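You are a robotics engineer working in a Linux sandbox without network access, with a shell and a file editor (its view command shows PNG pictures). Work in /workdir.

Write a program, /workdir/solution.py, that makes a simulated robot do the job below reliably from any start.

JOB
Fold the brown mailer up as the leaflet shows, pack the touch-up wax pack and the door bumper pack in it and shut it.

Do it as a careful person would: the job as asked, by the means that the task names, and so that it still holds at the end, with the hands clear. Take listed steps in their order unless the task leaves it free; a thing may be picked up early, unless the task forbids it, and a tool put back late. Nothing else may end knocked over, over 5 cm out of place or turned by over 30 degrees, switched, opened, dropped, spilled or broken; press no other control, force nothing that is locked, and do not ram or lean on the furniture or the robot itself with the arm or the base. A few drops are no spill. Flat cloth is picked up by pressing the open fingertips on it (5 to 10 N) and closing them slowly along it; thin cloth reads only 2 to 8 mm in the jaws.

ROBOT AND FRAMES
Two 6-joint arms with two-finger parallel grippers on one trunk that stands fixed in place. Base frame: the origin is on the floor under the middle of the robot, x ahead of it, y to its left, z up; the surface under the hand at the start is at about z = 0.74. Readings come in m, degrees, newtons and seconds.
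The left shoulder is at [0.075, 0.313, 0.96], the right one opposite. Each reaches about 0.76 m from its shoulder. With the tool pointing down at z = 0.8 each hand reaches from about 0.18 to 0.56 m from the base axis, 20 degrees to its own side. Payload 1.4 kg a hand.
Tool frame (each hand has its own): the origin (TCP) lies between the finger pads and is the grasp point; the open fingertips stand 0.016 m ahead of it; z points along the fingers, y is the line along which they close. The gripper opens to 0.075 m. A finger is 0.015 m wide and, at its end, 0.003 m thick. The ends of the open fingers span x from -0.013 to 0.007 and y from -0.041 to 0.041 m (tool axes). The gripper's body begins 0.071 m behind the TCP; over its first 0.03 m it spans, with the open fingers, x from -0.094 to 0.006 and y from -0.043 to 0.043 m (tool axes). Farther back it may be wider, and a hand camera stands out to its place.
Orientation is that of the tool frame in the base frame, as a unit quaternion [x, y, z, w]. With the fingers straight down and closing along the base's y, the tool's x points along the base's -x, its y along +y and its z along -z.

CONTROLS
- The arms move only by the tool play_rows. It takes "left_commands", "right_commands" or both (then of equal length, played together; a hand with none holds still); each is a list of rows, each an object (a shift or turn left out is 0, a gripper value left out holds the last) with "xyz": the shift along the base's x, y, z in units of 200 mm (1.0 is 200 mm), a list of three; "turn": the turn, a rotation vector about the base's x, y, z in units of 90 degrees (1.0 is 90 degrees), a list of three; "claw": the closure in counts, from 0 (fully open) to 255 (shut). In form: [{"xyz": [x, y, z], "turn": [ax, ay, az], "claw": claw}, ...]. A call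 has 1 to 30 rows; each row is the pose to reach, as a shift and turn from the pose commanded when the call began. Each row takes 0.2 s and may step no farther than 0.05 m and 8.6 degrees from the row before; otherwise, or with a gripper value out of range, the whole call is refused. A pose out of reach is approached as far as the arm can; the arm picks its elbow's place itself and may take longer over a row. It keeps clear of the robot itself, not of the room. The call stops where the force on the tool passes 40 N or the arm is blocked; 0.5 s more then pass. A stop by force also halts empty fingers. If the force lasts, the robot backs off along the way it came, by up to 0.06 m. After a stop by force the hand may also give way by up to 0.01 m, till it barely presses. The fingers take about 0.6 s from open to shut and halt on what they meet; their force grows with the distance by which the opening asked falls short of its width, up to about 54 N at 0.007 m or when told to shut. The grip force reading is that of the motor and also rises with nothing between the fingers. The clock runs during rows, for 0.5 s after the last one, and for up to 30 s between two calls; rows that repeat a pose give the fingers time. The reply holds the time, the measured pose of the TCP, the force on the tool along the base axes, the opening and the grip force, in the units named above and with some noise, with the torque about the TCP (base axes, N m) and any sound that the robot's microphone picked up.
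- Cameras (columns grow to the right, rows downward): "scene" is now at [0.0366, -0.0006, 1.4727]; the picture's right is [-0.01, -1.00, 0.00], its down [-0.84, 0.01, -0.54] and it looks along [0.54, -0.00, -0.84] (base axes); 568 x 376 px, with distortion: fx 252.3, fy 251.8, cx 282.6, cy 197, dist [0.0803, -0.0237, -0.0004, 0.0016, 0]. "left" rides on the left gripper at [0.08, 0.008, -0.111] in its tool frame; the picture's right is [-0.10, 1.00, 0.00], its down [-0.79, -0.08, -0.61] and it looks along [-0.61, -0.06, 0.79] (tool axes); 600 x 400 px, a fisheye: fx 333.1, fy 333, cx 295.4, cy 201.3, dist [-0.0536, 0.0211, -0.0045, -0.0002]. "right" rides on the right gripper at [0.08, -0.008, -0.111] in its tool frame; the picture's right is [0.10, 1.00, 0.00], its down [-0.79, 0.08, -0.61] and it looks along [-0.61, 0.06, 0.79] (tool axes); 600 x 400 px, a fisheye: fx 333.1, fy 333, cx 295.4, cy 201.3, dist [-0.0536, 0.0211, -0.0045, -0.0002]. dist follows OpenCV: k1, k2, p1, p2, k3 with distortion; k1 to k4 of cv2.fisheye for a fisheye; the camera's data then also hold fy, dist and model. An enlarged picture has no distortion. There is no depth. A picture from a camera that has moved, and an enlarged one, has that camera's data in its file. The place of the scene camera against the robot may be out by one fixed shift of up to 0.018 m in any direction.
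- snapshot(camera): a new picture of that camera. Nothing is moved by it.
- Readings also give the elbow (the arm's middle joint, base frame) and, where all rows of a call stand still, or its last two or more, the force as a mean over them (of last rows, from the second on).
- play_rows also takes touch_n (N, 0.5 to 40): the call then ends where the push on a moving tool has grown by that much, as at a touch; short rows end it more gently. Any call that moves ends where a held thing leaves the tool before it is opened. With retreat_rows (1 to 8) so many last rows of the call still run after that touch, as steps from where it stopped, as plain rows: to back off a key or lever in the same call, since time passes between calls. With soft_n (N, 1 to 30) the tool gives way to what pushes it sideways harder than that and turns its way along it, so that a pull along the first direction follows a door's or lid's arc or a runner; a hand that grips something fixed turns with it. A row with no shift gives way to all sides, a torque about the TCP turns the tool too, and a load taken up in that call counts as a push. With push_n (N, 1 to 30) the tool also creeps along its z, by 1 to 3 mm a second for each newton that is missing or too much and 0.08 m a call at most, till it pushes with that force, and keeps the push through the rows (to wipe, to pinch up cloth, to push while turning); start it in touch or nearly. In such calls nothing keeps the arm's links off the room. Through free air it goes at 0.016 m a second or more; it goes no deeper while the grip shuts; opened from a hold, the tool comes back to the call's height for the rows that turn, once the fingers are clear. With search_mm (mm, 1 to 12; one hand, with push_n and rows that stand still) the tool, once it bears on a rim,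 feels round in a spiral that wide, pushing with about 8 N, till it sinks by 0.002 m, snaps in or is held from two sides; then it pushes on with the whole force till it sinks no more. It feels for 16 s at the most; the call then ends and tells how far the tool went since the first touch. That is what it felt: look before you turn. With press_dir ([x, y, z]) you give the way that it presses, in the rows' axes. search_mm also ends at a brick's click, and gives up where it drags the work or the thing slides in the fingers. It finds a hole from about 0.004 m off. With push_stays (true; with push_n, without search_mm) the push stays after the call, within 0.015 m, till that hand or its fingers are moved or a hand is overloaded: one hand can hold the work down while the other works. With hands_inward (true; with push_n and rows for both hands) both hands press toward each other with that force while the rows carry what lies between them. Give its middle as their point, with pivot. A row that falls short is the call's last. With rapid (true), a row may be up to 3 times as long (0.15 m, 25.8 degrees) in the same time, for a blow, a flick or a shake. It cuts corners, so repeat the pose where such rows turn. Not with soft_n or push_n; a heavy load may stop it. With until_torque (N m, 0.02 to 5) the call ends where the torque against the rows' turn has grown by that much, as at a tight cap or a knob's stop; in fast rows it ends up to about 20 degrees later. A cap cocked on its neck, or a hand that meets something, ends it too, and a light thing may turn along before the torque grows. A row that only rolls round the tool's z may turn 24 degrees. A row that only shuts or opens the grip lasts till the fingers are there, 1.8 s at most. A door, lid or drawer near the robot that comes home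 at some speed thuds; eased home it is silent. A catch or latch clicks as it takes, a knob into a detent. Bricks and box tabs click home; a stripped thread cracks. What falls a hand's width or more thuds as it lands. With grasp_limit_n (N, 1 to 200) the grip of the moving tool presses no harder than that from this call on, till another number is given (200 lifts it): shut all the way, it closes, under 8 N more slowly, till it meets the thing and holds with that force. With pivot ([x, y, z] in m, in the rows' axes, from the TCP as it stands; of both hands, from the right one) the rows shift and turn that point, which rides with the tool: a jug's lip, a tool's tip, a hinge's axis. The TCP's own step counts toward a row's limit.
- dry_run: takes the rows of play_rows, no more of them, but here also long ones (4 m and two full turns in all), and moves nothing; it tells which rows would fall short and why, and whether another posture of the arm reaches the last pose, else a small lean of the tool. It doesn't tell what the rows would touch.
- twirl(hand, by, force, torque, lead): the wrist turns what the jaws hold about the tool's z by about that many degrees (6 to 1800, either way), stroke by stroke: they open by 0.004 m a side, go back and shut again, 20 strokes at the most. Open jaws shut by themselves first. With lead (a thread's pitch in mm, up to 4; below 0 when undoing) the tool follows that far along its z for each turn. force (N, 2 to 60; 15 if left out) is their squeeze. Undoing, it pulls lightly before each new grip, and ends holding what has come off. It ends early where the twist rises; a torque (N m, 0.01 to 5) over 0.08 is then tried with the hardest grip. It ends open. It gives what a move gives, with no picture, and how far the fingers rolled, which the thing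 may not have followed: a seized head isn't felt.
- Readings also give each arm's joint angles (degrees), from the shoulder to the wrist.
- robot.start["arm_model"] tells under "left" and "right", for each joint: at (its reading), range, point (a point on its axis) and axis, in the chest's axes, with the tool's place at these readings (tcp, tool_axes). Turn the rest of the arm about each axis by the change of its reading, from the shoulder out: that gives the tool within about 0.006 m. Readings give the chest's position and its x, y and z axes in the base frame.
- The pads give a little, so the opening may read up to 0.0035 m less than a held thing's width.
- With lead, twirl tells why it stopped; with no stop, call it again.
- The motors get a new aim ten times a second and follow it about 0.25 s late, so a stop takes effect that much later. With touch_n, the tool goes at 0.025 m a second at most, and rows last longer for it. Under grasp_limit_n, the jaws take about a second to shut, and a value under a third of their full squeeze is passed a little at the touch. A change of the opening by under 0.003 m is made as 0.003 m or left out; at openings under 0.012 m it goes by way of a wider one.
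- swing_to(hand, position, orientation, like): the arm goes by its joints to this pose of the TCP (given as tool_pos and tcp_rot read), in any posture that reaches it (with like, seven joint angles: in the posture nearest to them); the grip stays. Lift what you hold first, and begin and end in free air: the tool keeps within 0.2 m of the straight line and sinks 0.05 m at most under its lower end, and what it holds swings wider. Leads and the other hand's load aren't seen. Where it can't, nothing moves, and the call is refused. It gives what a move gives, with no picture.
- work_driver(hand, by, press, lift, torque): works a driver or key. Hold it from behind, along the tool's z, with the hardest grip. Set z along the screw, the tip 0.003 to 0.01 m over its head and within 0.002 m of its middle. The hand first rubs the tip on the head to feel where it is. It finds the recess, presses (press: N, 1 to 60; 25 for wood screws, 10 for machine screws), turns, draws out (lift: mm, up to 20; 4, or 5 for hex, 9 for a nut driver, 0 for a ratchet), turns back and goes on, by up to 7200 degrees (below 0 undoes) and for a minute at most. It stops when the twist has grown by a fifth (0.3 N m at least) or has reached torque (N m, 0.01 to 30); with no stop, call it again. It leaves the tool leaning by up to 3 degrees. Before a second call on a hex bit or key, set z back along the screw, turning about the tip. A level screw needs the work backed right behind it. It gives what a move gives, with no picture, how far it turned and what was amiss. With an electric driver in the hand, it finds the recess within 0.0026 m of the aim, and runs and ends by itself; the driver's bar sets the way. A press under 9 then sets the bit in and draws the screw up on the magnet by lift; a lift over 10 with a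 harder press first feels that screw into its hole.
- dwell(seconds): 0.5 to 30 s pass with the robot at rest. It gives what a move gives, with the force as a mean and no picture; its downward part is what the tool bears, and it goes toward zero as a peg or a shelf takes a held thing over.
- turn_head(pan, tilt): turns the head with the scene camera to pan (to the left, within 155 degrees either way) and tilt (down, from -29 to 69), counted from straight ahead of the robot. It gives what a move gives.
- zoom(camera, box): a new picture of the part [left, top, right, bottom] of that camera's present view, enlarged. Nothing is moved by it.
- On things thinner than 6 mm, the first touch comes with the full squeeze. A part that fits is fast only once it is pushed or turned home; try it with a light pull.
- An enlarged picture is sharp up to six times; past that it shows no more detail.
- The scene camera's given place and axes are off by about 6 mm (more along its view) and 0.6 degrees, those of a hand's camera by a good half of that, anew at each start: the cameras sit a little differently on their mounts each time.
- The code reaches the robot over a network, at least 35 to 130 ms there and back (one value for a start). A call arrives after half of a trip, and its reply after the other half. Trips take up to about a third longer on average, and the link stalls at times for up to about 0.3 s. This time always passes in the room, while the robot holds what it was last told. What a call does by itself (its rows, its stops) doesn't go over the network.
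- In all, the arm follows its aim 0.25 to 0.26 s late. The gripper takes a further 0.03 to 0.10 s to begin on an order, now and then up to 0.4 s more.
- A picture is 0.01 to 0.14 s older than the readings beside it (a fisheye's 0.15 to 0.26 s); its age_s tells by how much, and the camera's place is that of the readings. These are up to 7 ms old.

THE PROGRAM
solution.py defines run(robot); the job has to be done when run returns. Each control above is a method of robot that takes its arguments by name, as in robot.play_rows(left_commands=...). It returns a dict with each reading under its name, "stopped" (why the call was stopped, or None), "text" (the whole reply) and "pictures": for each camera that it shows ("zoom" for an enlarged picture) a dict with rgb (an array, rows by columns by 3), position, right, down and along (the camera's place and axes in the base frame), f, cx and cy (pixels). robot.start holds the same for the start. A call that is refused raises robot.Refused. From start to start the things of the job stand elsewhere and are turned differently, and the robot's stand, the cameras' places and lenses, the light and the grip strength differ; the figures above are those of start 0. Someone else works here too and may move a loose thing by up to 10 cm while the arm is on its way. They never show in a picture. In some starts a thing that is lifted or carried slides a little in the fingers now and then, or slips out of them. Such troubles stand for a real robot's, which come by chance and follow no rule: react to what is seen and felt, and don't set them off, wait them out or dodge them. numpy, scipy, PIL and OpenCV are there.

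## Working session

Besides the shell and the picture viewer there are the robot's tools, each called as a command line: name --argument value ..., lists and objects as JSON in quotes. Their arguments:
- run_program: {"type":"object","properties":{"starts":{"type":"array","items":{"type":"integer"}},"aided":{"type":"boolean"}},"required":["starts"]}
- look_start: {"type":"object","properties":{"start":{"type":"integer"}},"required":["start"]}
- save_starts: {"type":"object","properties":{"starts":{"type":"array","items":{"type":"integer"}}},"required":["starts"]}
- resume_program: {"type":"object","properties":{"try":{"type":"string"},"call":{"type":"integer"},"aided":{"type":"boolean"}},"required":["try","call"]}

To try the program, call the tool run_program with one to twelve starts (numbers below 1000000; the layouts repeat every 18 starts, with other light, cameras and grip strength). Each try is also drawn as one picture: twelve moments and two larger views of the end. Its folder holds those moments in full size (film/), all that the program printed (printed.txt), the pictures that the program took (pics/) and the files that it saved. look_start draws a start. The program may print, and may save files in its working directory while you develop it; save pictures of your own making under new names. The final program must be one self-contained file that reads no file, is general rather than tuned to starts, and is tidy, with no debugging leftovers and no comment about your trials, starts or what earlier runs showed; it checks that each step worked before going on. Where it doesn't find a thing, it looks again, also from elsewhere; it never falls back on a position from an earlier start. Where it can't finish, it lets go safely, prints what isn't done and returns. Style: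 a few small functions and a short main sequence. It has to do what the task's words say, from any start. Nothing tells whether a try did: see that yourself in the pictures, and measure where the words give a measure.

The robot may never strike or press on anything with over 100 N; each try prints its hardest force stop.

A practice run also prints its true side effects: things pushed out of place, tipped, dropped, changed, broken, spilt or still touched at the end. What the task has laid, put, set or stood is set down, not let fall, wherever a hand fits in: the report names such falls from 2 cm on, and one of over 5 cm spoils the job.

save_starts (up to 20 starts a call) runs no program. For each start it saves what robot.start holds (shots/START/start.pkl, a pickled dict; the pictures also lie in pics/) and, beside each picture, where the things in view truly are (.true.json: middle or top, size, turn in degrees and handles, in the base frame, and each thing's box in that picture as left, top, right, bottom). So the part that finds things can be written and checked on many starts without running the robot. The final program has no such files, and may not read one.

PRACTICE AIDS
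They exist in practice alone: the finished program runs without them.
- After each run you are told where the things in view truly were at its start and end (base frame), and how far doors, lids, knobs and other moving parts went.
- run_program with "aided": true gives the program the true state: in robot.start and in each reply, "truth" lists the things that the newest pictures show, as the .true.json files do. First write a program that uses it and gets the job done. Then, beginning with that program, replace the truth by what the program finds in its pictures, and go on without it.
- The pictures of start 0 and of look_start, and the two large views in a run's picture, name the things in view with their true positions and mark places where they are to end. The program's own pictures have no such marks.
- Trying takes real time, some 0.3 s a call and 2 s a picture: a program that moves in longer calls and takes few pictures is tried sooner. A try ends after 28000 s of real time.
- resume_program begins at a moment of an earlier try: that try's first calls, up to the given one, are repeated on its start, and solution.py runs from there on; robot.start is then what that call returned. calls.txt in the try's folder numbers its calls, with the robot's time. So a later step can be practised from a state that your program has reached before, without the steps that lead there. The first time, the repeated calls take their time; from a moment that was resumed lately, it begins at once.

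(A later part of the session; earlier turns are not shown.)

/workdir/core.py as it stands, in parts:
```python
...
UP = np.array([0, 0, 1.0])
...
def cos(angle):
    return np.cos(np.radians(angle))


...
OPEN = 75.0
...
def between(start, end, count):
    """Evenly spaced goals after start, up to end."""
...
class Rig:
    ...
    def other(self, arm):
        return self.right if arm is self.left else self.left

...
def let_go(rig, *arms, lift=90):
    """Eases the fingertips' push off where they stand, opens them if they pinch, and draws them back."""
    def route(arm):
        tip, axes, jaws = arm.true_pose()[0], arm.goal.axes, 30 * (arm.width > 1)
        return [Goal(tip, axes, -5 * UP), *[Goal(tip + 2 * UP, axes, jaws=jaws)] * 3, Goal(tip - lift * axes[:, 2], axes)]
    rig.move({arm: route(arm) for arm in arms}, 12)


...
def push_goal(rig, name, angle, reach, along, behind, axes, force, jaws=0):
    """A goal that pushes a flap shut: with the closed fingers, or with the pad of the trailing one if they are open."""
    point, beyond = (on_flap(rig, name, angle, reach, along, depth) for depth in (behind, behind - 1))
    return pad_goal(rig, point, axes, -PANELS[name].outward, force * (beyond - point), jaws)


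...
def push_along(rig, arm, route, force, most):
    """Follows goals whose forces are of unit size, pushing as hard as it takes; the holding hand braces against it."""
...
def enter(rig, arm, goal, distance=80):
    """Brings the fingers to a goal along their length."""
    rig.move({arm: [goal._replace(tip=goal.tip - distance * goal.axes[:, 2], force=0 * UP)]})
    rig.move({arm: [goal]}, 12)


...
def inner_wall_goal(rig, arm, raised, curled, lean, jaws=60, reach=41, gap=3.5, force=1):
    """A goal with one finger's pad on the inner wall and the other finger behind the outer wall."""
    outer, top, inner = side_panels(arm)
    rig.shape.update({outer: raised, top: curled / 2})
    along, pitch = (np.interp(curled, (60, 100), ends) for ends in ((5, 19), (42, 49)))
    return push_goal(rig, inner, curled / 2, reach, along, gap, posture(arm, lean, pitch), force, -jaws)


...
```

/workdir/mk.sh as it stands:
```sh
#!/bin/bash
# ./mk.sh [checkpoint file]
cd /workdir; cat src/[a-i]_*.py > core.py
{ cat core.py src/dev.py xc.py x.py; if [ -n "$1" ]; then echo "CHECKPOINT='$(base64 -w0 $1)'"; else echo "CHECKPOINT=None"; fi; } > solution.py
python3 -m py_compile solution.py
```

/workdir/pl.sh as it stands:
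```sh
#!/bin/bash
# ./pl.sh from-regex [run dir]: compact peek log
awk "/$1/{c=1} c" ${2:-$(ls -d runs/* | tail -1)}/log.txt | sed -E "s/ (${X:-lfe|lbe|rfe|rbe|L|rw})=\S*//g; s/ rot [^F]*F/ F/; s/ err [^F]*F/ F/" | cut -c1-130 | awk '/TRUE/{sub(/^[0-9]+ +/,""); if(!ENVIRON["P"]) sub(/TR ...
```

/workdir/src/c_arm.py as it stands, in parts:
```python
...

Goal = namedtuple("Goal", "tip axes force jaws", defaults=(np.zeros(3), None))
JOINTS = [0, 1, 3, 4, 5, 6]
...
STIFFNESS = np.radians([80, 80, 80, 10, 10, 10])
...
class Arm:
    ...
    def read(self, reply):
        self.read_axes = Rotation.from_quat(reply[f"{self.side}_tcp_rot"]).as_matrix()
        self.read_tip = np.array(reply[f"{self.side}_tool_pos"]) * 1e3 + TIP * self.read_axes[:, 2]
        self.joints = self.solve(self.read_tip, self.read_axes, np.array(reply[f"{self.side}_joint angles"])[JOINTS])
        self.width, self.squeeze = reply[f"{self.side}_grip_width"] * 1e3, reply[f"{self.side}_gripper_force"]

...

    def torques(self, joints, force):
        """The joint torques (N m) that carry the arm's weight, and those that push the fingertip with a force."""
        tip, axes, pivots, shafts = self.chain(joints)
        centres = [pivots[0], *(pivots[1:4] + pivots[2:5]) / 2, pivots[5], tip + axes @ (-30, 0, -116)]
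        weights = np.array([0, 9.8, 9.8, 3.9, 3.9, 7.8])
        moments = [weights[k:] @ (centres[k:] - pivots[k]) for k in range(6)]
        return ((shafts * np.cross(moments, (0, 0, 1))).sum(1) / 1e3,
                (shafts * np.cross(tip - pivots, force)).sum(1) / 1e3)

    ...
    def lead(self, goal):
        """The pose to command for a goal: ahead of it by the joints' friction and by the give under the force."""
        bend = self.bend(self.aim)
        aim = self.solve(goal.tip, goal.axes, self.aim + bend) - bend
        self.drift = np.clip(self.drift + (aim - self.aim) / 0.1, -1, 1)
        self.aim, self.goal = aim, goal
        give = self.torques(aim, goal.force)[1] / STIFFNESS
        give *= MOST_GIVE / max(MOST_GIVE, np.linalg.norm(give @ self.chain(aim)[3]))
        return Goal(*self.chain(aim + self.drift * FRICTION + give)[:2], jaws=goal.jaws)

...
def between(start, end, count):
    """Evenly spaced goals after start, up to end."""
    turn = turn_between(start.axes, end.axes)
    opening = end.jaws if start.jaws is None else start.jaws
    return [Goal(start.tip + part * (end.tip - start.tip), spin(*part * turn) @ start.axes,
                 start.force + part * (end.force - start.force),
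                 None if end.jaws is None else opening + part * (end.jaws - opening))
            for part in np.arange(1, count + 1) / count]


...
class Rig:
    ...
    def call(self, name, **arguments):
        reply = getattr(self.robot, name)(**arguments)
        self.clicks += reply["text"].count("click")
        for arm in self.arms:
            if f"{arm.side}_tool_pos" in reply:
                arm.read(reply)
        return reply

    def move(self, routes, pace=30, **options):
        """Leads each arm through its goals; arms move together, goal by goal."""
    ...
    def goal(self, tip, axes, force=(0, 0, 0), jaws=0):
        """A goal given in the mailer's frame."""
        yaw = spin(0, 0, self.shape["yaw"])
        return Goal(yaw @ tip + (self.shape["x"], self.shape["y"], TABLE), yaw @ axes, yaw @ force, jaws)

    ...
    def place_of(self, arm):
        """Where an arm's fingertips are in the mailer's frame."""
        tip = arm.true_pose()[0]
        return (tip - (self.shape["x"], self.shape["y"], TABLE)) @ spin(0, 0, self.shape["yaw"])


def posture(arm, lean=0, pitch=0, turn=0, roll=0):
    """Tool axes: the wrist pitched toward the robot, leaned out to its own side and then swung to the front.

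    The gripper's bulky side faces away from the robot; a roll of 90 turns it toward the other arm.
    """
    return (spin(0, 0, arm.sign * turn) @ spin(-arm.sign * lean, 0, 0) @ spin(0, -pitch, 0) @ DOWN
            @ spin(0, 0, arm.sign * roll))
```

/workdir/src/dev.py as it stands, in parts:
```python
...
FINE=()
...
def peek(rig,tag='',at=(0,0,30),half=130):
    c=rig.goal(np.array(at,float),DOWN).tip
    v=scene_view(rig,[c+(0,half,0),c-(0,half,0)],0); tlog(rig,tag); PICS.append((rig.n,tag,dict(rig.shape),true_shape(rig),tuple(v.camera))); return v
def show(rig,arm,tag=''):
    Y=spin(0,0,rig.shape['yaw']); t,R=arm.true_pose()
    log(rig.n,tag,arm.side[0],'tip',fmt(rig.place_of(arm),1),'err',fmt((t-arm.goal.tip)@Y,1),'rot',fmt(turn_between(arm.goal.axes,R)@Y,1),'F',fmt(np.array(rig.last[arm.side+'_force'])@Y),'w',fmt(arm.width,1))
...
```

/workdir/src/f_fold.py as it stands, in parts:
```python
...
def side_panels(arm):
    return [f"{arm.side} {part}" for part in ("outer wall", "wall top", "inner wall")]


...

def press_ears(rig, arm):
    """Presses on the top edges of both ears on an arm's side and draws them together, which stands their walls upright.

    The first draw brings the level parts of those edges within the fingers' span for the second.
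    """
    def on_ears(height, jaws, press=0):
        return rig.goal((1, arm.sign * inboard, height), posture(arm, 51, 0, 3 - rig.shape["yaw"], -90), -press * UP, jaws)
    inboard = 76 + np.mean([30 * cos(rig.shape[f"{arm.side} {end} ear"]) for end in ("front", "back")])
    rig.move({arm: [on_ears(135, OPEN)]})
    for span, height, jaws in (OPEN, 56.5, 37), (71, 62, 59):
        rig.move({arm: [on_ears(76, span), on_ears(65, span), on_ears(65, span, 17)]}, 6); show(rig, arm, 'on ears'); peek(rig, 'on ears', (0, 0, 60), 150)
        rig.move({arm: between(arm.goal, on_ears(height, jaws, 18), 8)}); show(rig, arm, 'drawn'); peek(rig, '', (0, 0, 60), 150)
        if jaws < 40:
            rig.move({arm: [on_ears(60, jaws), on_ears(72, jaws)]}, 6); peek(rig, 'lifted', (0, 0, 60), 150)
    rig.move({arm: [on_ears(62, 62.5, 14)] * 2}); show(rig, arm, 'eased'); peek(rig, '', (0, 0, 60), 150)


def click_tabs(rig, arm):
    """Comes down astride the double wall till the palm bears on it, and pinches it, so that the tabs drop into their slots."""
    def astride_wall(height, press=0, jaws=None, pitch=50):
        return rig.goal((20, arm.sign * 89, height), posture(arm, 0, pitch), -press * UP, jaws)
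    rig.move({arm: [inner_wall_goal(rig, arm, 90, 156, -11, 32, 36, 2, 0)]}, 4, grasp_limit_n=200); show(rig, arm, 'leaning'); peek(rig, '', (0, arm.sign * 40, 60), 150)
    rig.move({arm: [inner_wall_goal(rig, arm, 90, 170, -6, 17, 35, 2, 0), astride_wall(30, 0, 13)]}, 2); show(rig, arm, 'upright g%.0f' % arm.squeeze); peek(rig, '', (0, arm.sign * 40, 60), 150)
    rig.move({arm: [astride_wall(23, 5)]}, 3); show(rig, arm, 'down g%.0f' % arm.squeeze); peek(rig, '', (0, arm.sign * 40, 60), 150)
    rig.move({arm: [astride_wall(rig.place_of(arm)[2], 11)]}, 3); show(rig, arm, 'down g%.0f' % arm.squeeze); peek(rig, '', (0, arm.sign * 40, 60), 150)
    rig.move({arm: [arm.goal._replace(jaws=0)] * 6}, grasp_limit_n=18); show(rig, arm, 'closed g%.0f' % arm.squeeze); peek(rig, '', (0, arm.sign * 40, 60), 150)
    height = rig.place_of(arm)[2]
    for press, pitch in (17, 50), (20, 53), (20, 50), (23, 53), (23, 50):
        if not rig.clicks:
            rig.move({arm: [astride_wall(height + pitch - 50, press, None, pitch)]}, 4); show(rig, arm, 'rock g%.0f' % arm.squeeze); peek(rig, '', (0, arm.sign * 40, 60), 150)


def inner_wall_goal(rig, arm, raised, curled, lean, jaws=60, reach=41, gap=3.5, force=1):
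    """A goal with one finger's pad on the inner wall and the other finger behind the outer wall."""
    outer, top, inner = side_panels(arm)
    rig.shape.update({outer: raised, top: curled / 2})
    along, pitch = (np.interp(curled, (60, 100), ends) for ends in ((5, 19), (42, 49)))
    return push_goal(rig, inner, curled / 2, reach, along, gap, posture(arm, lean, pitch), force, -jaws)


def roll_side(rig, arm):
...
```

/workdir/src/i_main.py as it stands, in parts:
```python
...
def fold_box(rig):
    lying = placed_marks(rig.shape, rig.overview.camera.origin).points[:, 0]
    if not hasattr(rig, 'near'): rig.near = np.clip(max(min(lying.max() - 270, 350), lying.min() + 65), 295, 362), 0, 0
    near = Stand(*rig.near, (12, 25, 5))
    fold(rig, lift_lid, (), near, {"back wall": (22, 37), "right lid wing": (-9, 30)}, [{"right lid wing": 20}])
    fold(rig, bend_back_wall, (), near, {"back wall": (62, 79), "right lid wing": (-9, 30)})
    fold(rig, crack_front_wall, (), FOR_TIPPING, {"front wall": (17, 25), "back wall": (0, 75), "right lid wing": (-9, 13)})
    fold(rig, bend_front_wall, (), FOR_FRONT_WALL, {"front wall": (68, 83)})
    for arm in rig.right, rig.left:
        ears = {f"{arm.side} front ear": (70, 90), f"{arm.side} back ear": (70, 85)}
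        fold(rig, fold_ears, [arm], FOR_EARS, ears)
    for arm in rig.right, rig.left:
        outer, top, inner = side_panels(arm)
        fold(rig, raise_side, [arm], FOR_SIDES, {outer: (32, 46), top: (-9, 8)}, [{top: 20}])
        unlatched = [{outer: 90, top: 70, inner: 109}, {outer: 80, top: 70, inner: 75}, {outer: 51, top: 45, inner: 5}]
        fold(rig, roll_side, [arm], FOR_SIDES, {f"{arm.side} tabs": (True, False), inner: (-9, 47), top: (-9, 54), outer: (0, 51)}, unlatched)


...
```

```bash
cd /workdir; python3 - <<'E'
import re
p='src/c_arm.py'; s=open(p).read()
s=s.replace('Goal = namedtuple("Goal", "tip axes force jaws", defaults=(np.zeros(3), None))','Goal = namedtuple("Goal", "tip axes force jaws lever", defaults=(np.zeros(3), None, 0))')
s=s.replace('''    def torques(self, joints, force):
        """The joint torques (N m) that carry the arm's weight, and those that push the fingertip with a force."""''','''    def torques(self, joints, force, lever=0):
        """The joint torques (N m) that carry the arm's weight, and those that exert a force so far behind the fingertip."""''')
s=s.replace('(shafts * np.cross(tip - pivots, force)).sum(1) / 1e3)','(shafts * np.cross(tip - lever * axes[:, 2] - pivots, force)).sum(1) / 1e3)')
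s=s.replace('give = self.torques(aim, goal.force)[1] / STIFFNESS','give = self.torques(aim, goal.force, goal.lever)[1] / STIFFNESS')
s=s.replace('None if end.jaws is None else opening + part * (end.jaws - opening))','None if end.jaws is None else opening + part * (end.jaws - opening), end.lever)')
open(p,'w').write(s)
E
cat > x.py <<'E'
STOP='none'; PEEK=True; FINE=('F','B','rt','ri','ro')
def click_tabs(rig,arm):
    def astride_wall(height, press=0, jaws=None, pitch=46):
        return rig.goal((15, arm.sign * 89.5, height), posture(arm, 0, pitch), -press * UP, jaws)._replace(lever=62)
    def look(t): show(rig, arm, t+' g%.0f c%d' % (arm.squeeze,rig.clicks)); peek(rig, '', (0, arm.sign * 40, 60), 150)
    try:
        rig.move({arm: [inner_wall_goal(rig, arm, 90, 156, -11, 32, 36, 2, 0)]}, 4, grasp_limit_n=200)
        rig.move({arm: [inner_wall_goal(rig, arm, 90, 170, -6, 17, 35, 2, 0), astride_wall(31, 0, 13)]}, 2); look('upright')
        rig.move({arm: [astride_wall(28, 4)]}, 3); look('down')
        rig.move({arm: [arm.goal._replace(jaws=0)] * 8}, grasp_limit_n=8); look('closed')
        h=rig.place_of(arm)[2]
        for p in 10,16,22,27,32:
            if not rig.clicks:
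                rig.move({arm: [astride_wall(min(h,30), p)]}, 3); look('press%d'%p)
        if not rig.clicks:
            rig.move({arm: [astride_wall(min(h,30), 28, 12)]*5}, 3, grasp_limit_n=200); look('open')
            rig.call('dwell',seconds=3); look('dwell')
    finally: raise SystemExit
experiment=whole
E
./mk.sh runs/087_start9/ck_266_roll_side_r.pkl
```

```text
(no output)
```

resume_program --try "087_start9" --call 266 --aided true

```text
start 9: the program ran to its end; ended at 655 s after 39 calls; force stops 0; side effects: care box right side is still touched; care box right inner is still touched; care box left front ear is still touched; care box left back ear is still touched; picture: runs/096_start9/film.png
truly, at the start (base frame, m): brown mailer middle [0.27, 0.034, 0.741], turned -112.0 degrees; touch-up wax pack middle [0.375, 0.379, 0.749], turned -15.0 degrees; brown mailer inside top [0.274, 0.033, 0.743], turned -112.0 degrees; door bumper pack middle [0.352, -0.286, 0.749], turned 44.0 degrees; brown mailer right back ear middle [0.307, -0.105, 0.741], turned to 0.0 degrees (shut 90.0, open 0.0); brown mailer back wall middle [0.352, 0.001, 0.741], turned to -0.0 degrees (shut 90.0, open 0.0); brown mailer right lid wing middle [0.392, -0.13, 0.741], turned to 0.0 degrees (shut 90.0, open 0.0); brown mailer right outer wall middle [0.223, -0.082, 0.741], turned to -0.0 degrees (shut 90.0, open 0.0); brown mailer right wall top middle [0.21, -0.114, 0.741], turned to 0.0 degrees (shut 90.0, open 0.0); brown mailer lid middle [0.432, -0.032, 0.741], turned to -0.0 degrees (shut 90.0, open 0.0); brown mailer left outer wall middle [0.318, 0.15, 0.741], turned to -0.0 degrees (shut 90.0, open 0.0); brown mailer right inner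 wall middle [0.197, -0.146, 0.741], turned to 0.0 degrees (shut 90.0, open 0.0); brown mailer left wall top middle [0.331, 0.182, 0.741], turned to 0.0 degrees (shut 90.0, open 0.0); brown mailer left front ear middle [0.234, 0.173, 0.741], turned to -0.0 degrees (shut 90.0, open 0.0); brown mailer left inner wall middle [0.344, 0.214, 0.741], turned to 0.0 degrees (shut 90.0, open 0.0); brown mailer left back ear middle [0.394, 0.108, 0.741], turned to 0.0 degrees (shut 90.0, open 0.0)
truly, at the end (base frame, m): brown mailer middle [0.414, -0.017, 0.741], turned -96.0 degrees; touch-up wax pack middle [0.375, 0.379, 0.749], turned -15.0 degrees; brown mailer inside top [0.418, -0.017, 0.743], turned -96.0 degrees; door bumper pack middle [0.401, -0.387, 0.749], turned 44.0 degrees; brown mailer right outer wall middle [0.404, -0.109, 0.773], turned to 90.1 degrees (shut 90.0, open 0.0); brown mailer right inner wall middle [0.405, -0.103, 0.775], turned to 100.2 degrees (shut 90.0, open 0.0); brown mailer right back ear middle [0.439, -0.11, 0.774], turned to 89.6 degrees (shut 90.0, open 0.0); brown mailer right front ear middle [0.373, -0.103, 0.772], turned to 89.6 degrees (shut 90.0, open 0.0); brown mailer right wall top middle [0.405, -0.106, 0.805], turned to 80.2 degrees (shut 90.0, open 0.0); brown mailer left front ear middle [0.393, 0.079, 0.772], turned to 84.5 degrees (shut 90.0, open 0.0); brown mailer left back ear middle [0.459, 0.07, 0.774], turned to 87.2 degrees (shut 90.0, open 0.0); brown mailer left outer wall middle [0.428, 0.108, 0.742], turned to 0.1 degrees (shut 90.0, open 0.0); brown mailer left lid wing middle [0.494, 0.081, 0.859], turned to 0.1 degrees (shut 90.0, open 0.0); brown mailer left wall top middle [0.432, 0.142, 0.742],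 turned to 0.2 degrees (shut 90.0, open 0.0); brown mailer back wall middle [0.474, -0.023, 0.773], turned to 83.7 degrees (shut 90.0, open 0.0); brown mailer front wall middle [0.358, -0.01, 0.773], turned to 89.6 degrees (shut 90.0, open 0.0)
truly, parts that move: brown mailer right back ear turns from 90 (shut) to 0 (open) degrees: 0 at the start, 0 to 108.7 on the way, 89.6 at the end; brown mailer back wall turns from 90 (shut) to 0 (open) degrees: -0 at the start, -0 to 87.4 on the way, 83.7 at the end; brown mailer right lid wing turns from 90 (shut) to 0 (open) degrees: 0 at the start, 0 to 9.9 on the way, 9.8 at the end; brown mailer right outer wall turns from 90 (shut) to 0 (open) degrees: -0 at the start, -0 to 94.4 on the way, 90.1 at the end; brown mailer right wall top turns from 90 (shut) to 0 (open) degrees: 0 at the start, 0 to 95.1 on the way, 80.2 at the end; brown mailer lid turns from 90 (shut) to 0 (open) degrees: -0 at the start, -0 to 2.4 on the way, 2.3 at the end; brown mailer left outer wall turns from 90 (shut) to 0 (open) degrees: -0 at the start, -0 to 0.1 on the way, 0.1 at the end; brown mailer right inner wall turns from 90 (shut) to 0 (open) degrees: 0 at the start, 0 to 110.5 on the way, 100.2 at the end
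```

```bash
cd /workdir; X='lfe|lbe|rfe|rbe|L|rw' ./pl.sh rolled
```

```text
292 rolled r tip 20.7 -77.4 39.8 F -4 -3 3 w 34.7 | F=89.4 B=84.9 ro=90.3 rt=94.7 ri=47.2
295 play_rows stopped in row 13 (right hand): the held thing left the tool; the commanded pose is now the measured one ['stopped i
296 upright g0 c0 r tip 22.5 -89.0 37.9 F 4 3 -0 w 13.2 | F=89.4 B=83.4 ro=89.5 rt=70.9 ri=103.6
298 down g0 c0 r tip 14.8 -90.2 25.2 F 0 0 3 w 13.4 | F=89.6 B=83.5 ro=89.8 rt=69.6 ri=107.6
300 closed g12 c0 r tip 14.1 -90.6 24.5 F 1 1 4 w 9.0 | F=89.6 B=83.5 ro=90.0 rt=69.5 ri=110.5
302 press10 g12 c0 r tip 13.9 -91.2 23.8 F -1 -0 11 w 9.0 | F=89.6 B=83.5 ro=89.9 rt=71.5 ri=108.6
304 play_rows None ['heard: click, click']
304 press16 g11 c2 r tip 13.5 -93.0 22.0 F -1 -1 16 w 9.2 | F=89.6 B=83.7 ro=90.1 rt=80.2 ri=100.2
STOPPED
```

```bash
cd /workdir; P=1 X='lfe|lbe|rfe|rbe|L|rw' H=14 ./pl.sh level; for s in 0 1 8 9; do grep -E "SV" runs/087_start$s/log.txt | sed -n '/ro=4/p' | head -1 | cut -c1-150; done
```

```text
 |level TRUE 413 -17 -6  F=77.4 B=69.5 ro=94.1 rt=57.6 ri=18.4
280 on ears l tip -0.5 76.8 65.3 F 2 -0 17 w 74.8 |on ears TRUE 413 -17 -6  F=77.9 B=69.7 ro=93.0 rt=61.5 ri=16.8
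282 drawn l tip -1.4 78.7 57.2 F -1 -0 18 w 36.7 |TRUE 413 -17 -6  F=92.3 B=86.1 ro=90.3 rt=65.4 ri=16.5 |lifted TRUE 413 -17 -6  F=92.3 B=82.2 ro=90.3 rt=65.8 ri=16.5
286 on ears l tip -5.8 79.1 62.0 F -3 1 19 w 70.0 |on ears TRUE 413 -17 -6  F=92.3 B=87.4 ro=90.2 rt=66.0 ri=16.4
288 drawn l tip -9.0 78.9 59.9 F -1 2 19 w 58.5 |TRUE 413 -17 -6  F=92.3 B=85.3 ro=90.2 rt=66.8 ri=15.9
290 eased l tip -10.0 78.5 60.9 F -2 1 18 w 61.9 |TRUE 413 -17 -6  F=90.0 B=84.6 ro=90.4 rt=67.0 ri=15.6
292 rolled r tip 20.7 -77.4 39.8 F -4 -3 3 w 34.7 |TRUE 413 -17 -6  F=89.4 B=84.9 ro=90.3 rt=94.7 ri=47.2
295 play_rows stopped in row 13 (right hand): the held thing left the tool; the commanded pose is now the measured one ['stopped i
296 upright g0 c0 r tip 22.5 -89.0 37.9 F 4 3 -0 w 13.2 |TRUE 414 -17 -6  F=89.4 B=83.4 ro=89.5 rt=70.9 ri=103.6
298 down g0 c0 r tip 14.8 -90.2 25.2 F 0 0 3 w 13.4 |TRUE 414 -16 -6  F=89.6 B=83.5 ro=89.8 rt=69.6 ri=107.6
300 closed g12 c0 r tip 14.1 -90.6 24.5 F 1 1 4 w 9.0 |TRUE 414 -17 -6  F=89.6 B=83.5 ro=90.0 rt=69.5 ri=110.5
302 press10 g12 c0 r tip 13.9 -91.2 23.8 F -1 -0 11 w 9.0 |TRUE 414 -17 -6  F=89.6 B=83.5 ro=89.9 rt=71.5 ri=108.6
304 play_rows None ['heard: click, click']
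304 press16 g11 c2 r tip 13.5 -93.0 22.0 F -1 -1 16 w 9.2 |TRUE 414 -17 -6  F=89.6 B=83.7 ro=90.1 rt=80.2 ri=100.2

253 SV 408 -1 -3 d(+1 -1 +0.7) F=75. B=72. lfe=89. rfe=86. lbe=86. rbe=86. ro=45. rt=14/10 ri=0/8 L=-2. rw=10. ag 0.18
266 SV 407 -1 -3 d(-0 -0 +0.1) F=75. B=71. lfe=89. rfe=87. lbe=89 rbe=86. ro=46. rt=12. ri=0/8 L=-3. rw=10. ag 0.17
328 SV 407 -3 -3 d(-0 -0 +0.2) F=74. B=71. lfe=94/88 rfe=87. lbe=86. rbe=87. ro=46. rt=14/10 ri=0/7 L=-2. rw=12/8 ag 0.24
266 SV 409 0 -3 d(-1 +0 +0.0) F=77. B=70. lfe=89. rfe=87. lbe=88. rbe=96/86 ro=46. rt=15. ri=0/6 L=-1. rw=12. ag 0.17
```

```bash
cd /workdir; python3 - <<'E'
p='src/f_fold.py'; s=open(p).read()
s=s[:s.index('def press_ears')]+'''def press_ears(rig, arm):
    """Presses on the top edges of both ears on an arm's side and draws them together, which stands their walls upright."""
    def on_ears(height, jaws, press=0):
        return rig.goal((3.5, arm.sign * inboard, height), posture(arm, 51, 0, 3 - rig.shape["yaw"], -90), -press * UP, jaws)
    inboard = 76 + np.mean([30 * cos(rig.shape[f"{arm.side} {end} ear"]) for end in ("front", "back")])
    rig.move({arm: [on_ears(135, OPEN)]})
    rig.move({arm: [on_ears(76, OPEN), on_ears(65, OPEN), on_ears(65, OPEN, 17)]}, 6); show(rig, arm, 'on ears'); peek(rig, 'on ears', (0, 0, 60), 150)
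    rig.move({arm: between(arm.goal, on_ears(56.5, 37, 18), 8)}); show(rig, arm, 'drawn'); peek(rig, '', (0, 0, 60), 150)
    rig.move({arm: [on_ears(57, 40.5, 16)] * 2}); show(rig, arm, 'eased'); peek(rig, '', (0, 0, 60), 150)


def inner_wall_goal(rig, arm, raised, curled, lean, jaws=60, reach=41, gap=3.5, force=1):
    """A goal with one finger's pad on the inner wall and the other finger behind the outer wall."""
    outer, top, inner = side_panels(arm)
    rig.shape.update({outer: raised, top: curled / 2})
    along, pitch = (np.interp(curled, (60, 100), ends) for ends in ((5, 19), (42, 49)))
    return push_goal(rig, inner, curled / 2, reach, along, gap, posture(arm, lean, pitch), force, -jaws)


def level_inner_wall(rig, arm):
    """Stands the outer wall upright by pushing the inner wall over till it lies level above the box."""
    raised, top, inner = (rig.shape[name] for name in side_panels(arm))
    stages = (55, 35, 35), (69, 45, 32), (78, 58, 29), (81, 75, 26), (81, 93, 23)
    if top + inner > 75:
        stages = [(angle, 112, 100 - angle, 52) for angle in (65, 75, 85, 90)]
    stages = [stage for stage in stages if stage[0] > raised - 4] or stages[-1:]
    (hold_floor if arm is rig.right else hold_wall)(rig, rig.other(arm))
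    enter(rig, arm, inner_wall_goal(rig, arm, raised, min(top + inner, 125), stages[0][2], gap=18, force=0), 60)
    push_along(rig, arm, [inner_wall_goal(rig, arm, *stage) for stage in stages], 1.5, 6); peek(rig, 'level', (0, arm.sign * 40, 60), 150)
    let_go(rig, rig.other(arm))


def click_tabs(rig, arm, squeeze):
    """Pinches the double wall lightly and presses on its top with the fingers' roots till the tabs click into their slots."""
    def astride(height, press, jaws):
        return rig.goal((15, arm.sign * 89.5, height), posture(arm, 0, 46), -press * UP, jaws)._replace(lever=62)
    closing = [inner_wall_goal(rig, arm, 90, *stage, 2, 0) for stage in ((156, -11, 32, 36), (170, -6, 17, 35))]
    rig.move({arm: closing[:1]}, 4)
    rig.move({arm: [closing[1], astride(31, 0, 13), astride(28, 4, 13)]}, 2); show(rig, arm, 'down'); peek(rig, '', (0, arm.sign * 40, 60), 150)
    rig.move({arm: [astride(28, 4, 0)] * 8}, grasp_limit_n=squeeze); show(rig, arm, 'closed g%.0f' % arm.squeeze); peek(rig, '', (0, arm.sign * 40, 60), 150)
    height = min(rig.place_of(arm)[2], 28)
    for press, jaws in (11, 0), (17, 0), (22, 0), (27, 0), (27, 13):
        if not rig.clicks:
            rig.move({arm: [astride(height, press, jaws)] * 3}, 3); show(rig, arm, 'press%d g%.0f' % (press, arm.squeeze)); peek(rig, '', (0, arm.sign * 40, 60), 150)


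def roll_side(rig, arm):
    """Rolls the inner wall down with one finger while the other backs the outer wall, and locks it."""
    level_inner_wall(rig, arm)
    holder, rig.clicks = rig.other(arm), 0
    rolling = [inner_wall_goal(rig, arm, 90, *stage, 38, 2, 3) for stage in ((100, 20, 52), (118, 11, 47), (140, 0, 37))]
    for squeeze in 8, 14, 8, 20:
        if arm is rig.right:
            press_ears(rig, holder)
        rig.move({arm: [goal._replace(force=goal.force * UP) for goal in rolling]}, 4, grasp_limit_n=200); show(rig, arm, 'rolled'); peek(rig, '', (0, arm.sign * 40, 60), 150)
        click_tabs(rig, arm, squeeze)
        let_go(rig, arm, lift=10)
        if arm is rig.right:
            let_go(rig, holder)
        if rig.clicks:
            break
        rig.move({arm: [goal._replace(force=0 * UP) for goal in rolling[::-1]]}, 6, grasp_limit_n=200)
    rig.move({arm: [arm.goal._replace(tip=arm.goal.tip + 80 * UP)]}, 15, grasp_limit_n=200)
    if rig.clicks:
        return {f"{arm.side} tabs": True, **dict(zip(side_panels(arm), (90, 78, 102))), "front wall": 88, "back wall": 86}
'''
open(p,'w').write(s)
p='src/i_main.py'; s=open(p).read()
s=s.replace('''unlatched = [{outer: 90, top: 70, inner: 109}, {outer: 80, top: 70, inner: 75}, {outer: 51, top: 45, inner: 5}]''','''unlatched = [{outer: 90, top: 70, inner: 109, "front wall": 85, "back wall": 84}, {outer: 80, top: 70, inner: 75}, {outer: 51, top: 45, inner: 5}]''')
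s=s.replace("inner: (-9, 47), top: (-9, 54), outer: (0, 51)}","inner: (-9, 70), top: (-9, 38), outer: (0, 52)}")
open(p,'w').write(s)
E
cat > x.py <<'E'
STOP='none'; PEEK=False; FINE=('F','B','rt','ri','ro')
_roll=roll_side
def roll_side(rig,arm):
    global PEEK
    PEEK=True
    try: return _roll(rig,arm)
    finally: PEEK=False
experiment=whole
E
./mk.sh; python3 t_d.py "(400,410,420)" "(-7,-3,1)" rollr rolll 2>&1 | tail -20 | cut -c1-200
```

```text
rollr yaws (-7, -3, 1) 400: . . . | 410: . . . | 420: . . .
rolll yaws (-7, -3, 1) 400: . . . | 410: . . . | 420: . . .
```

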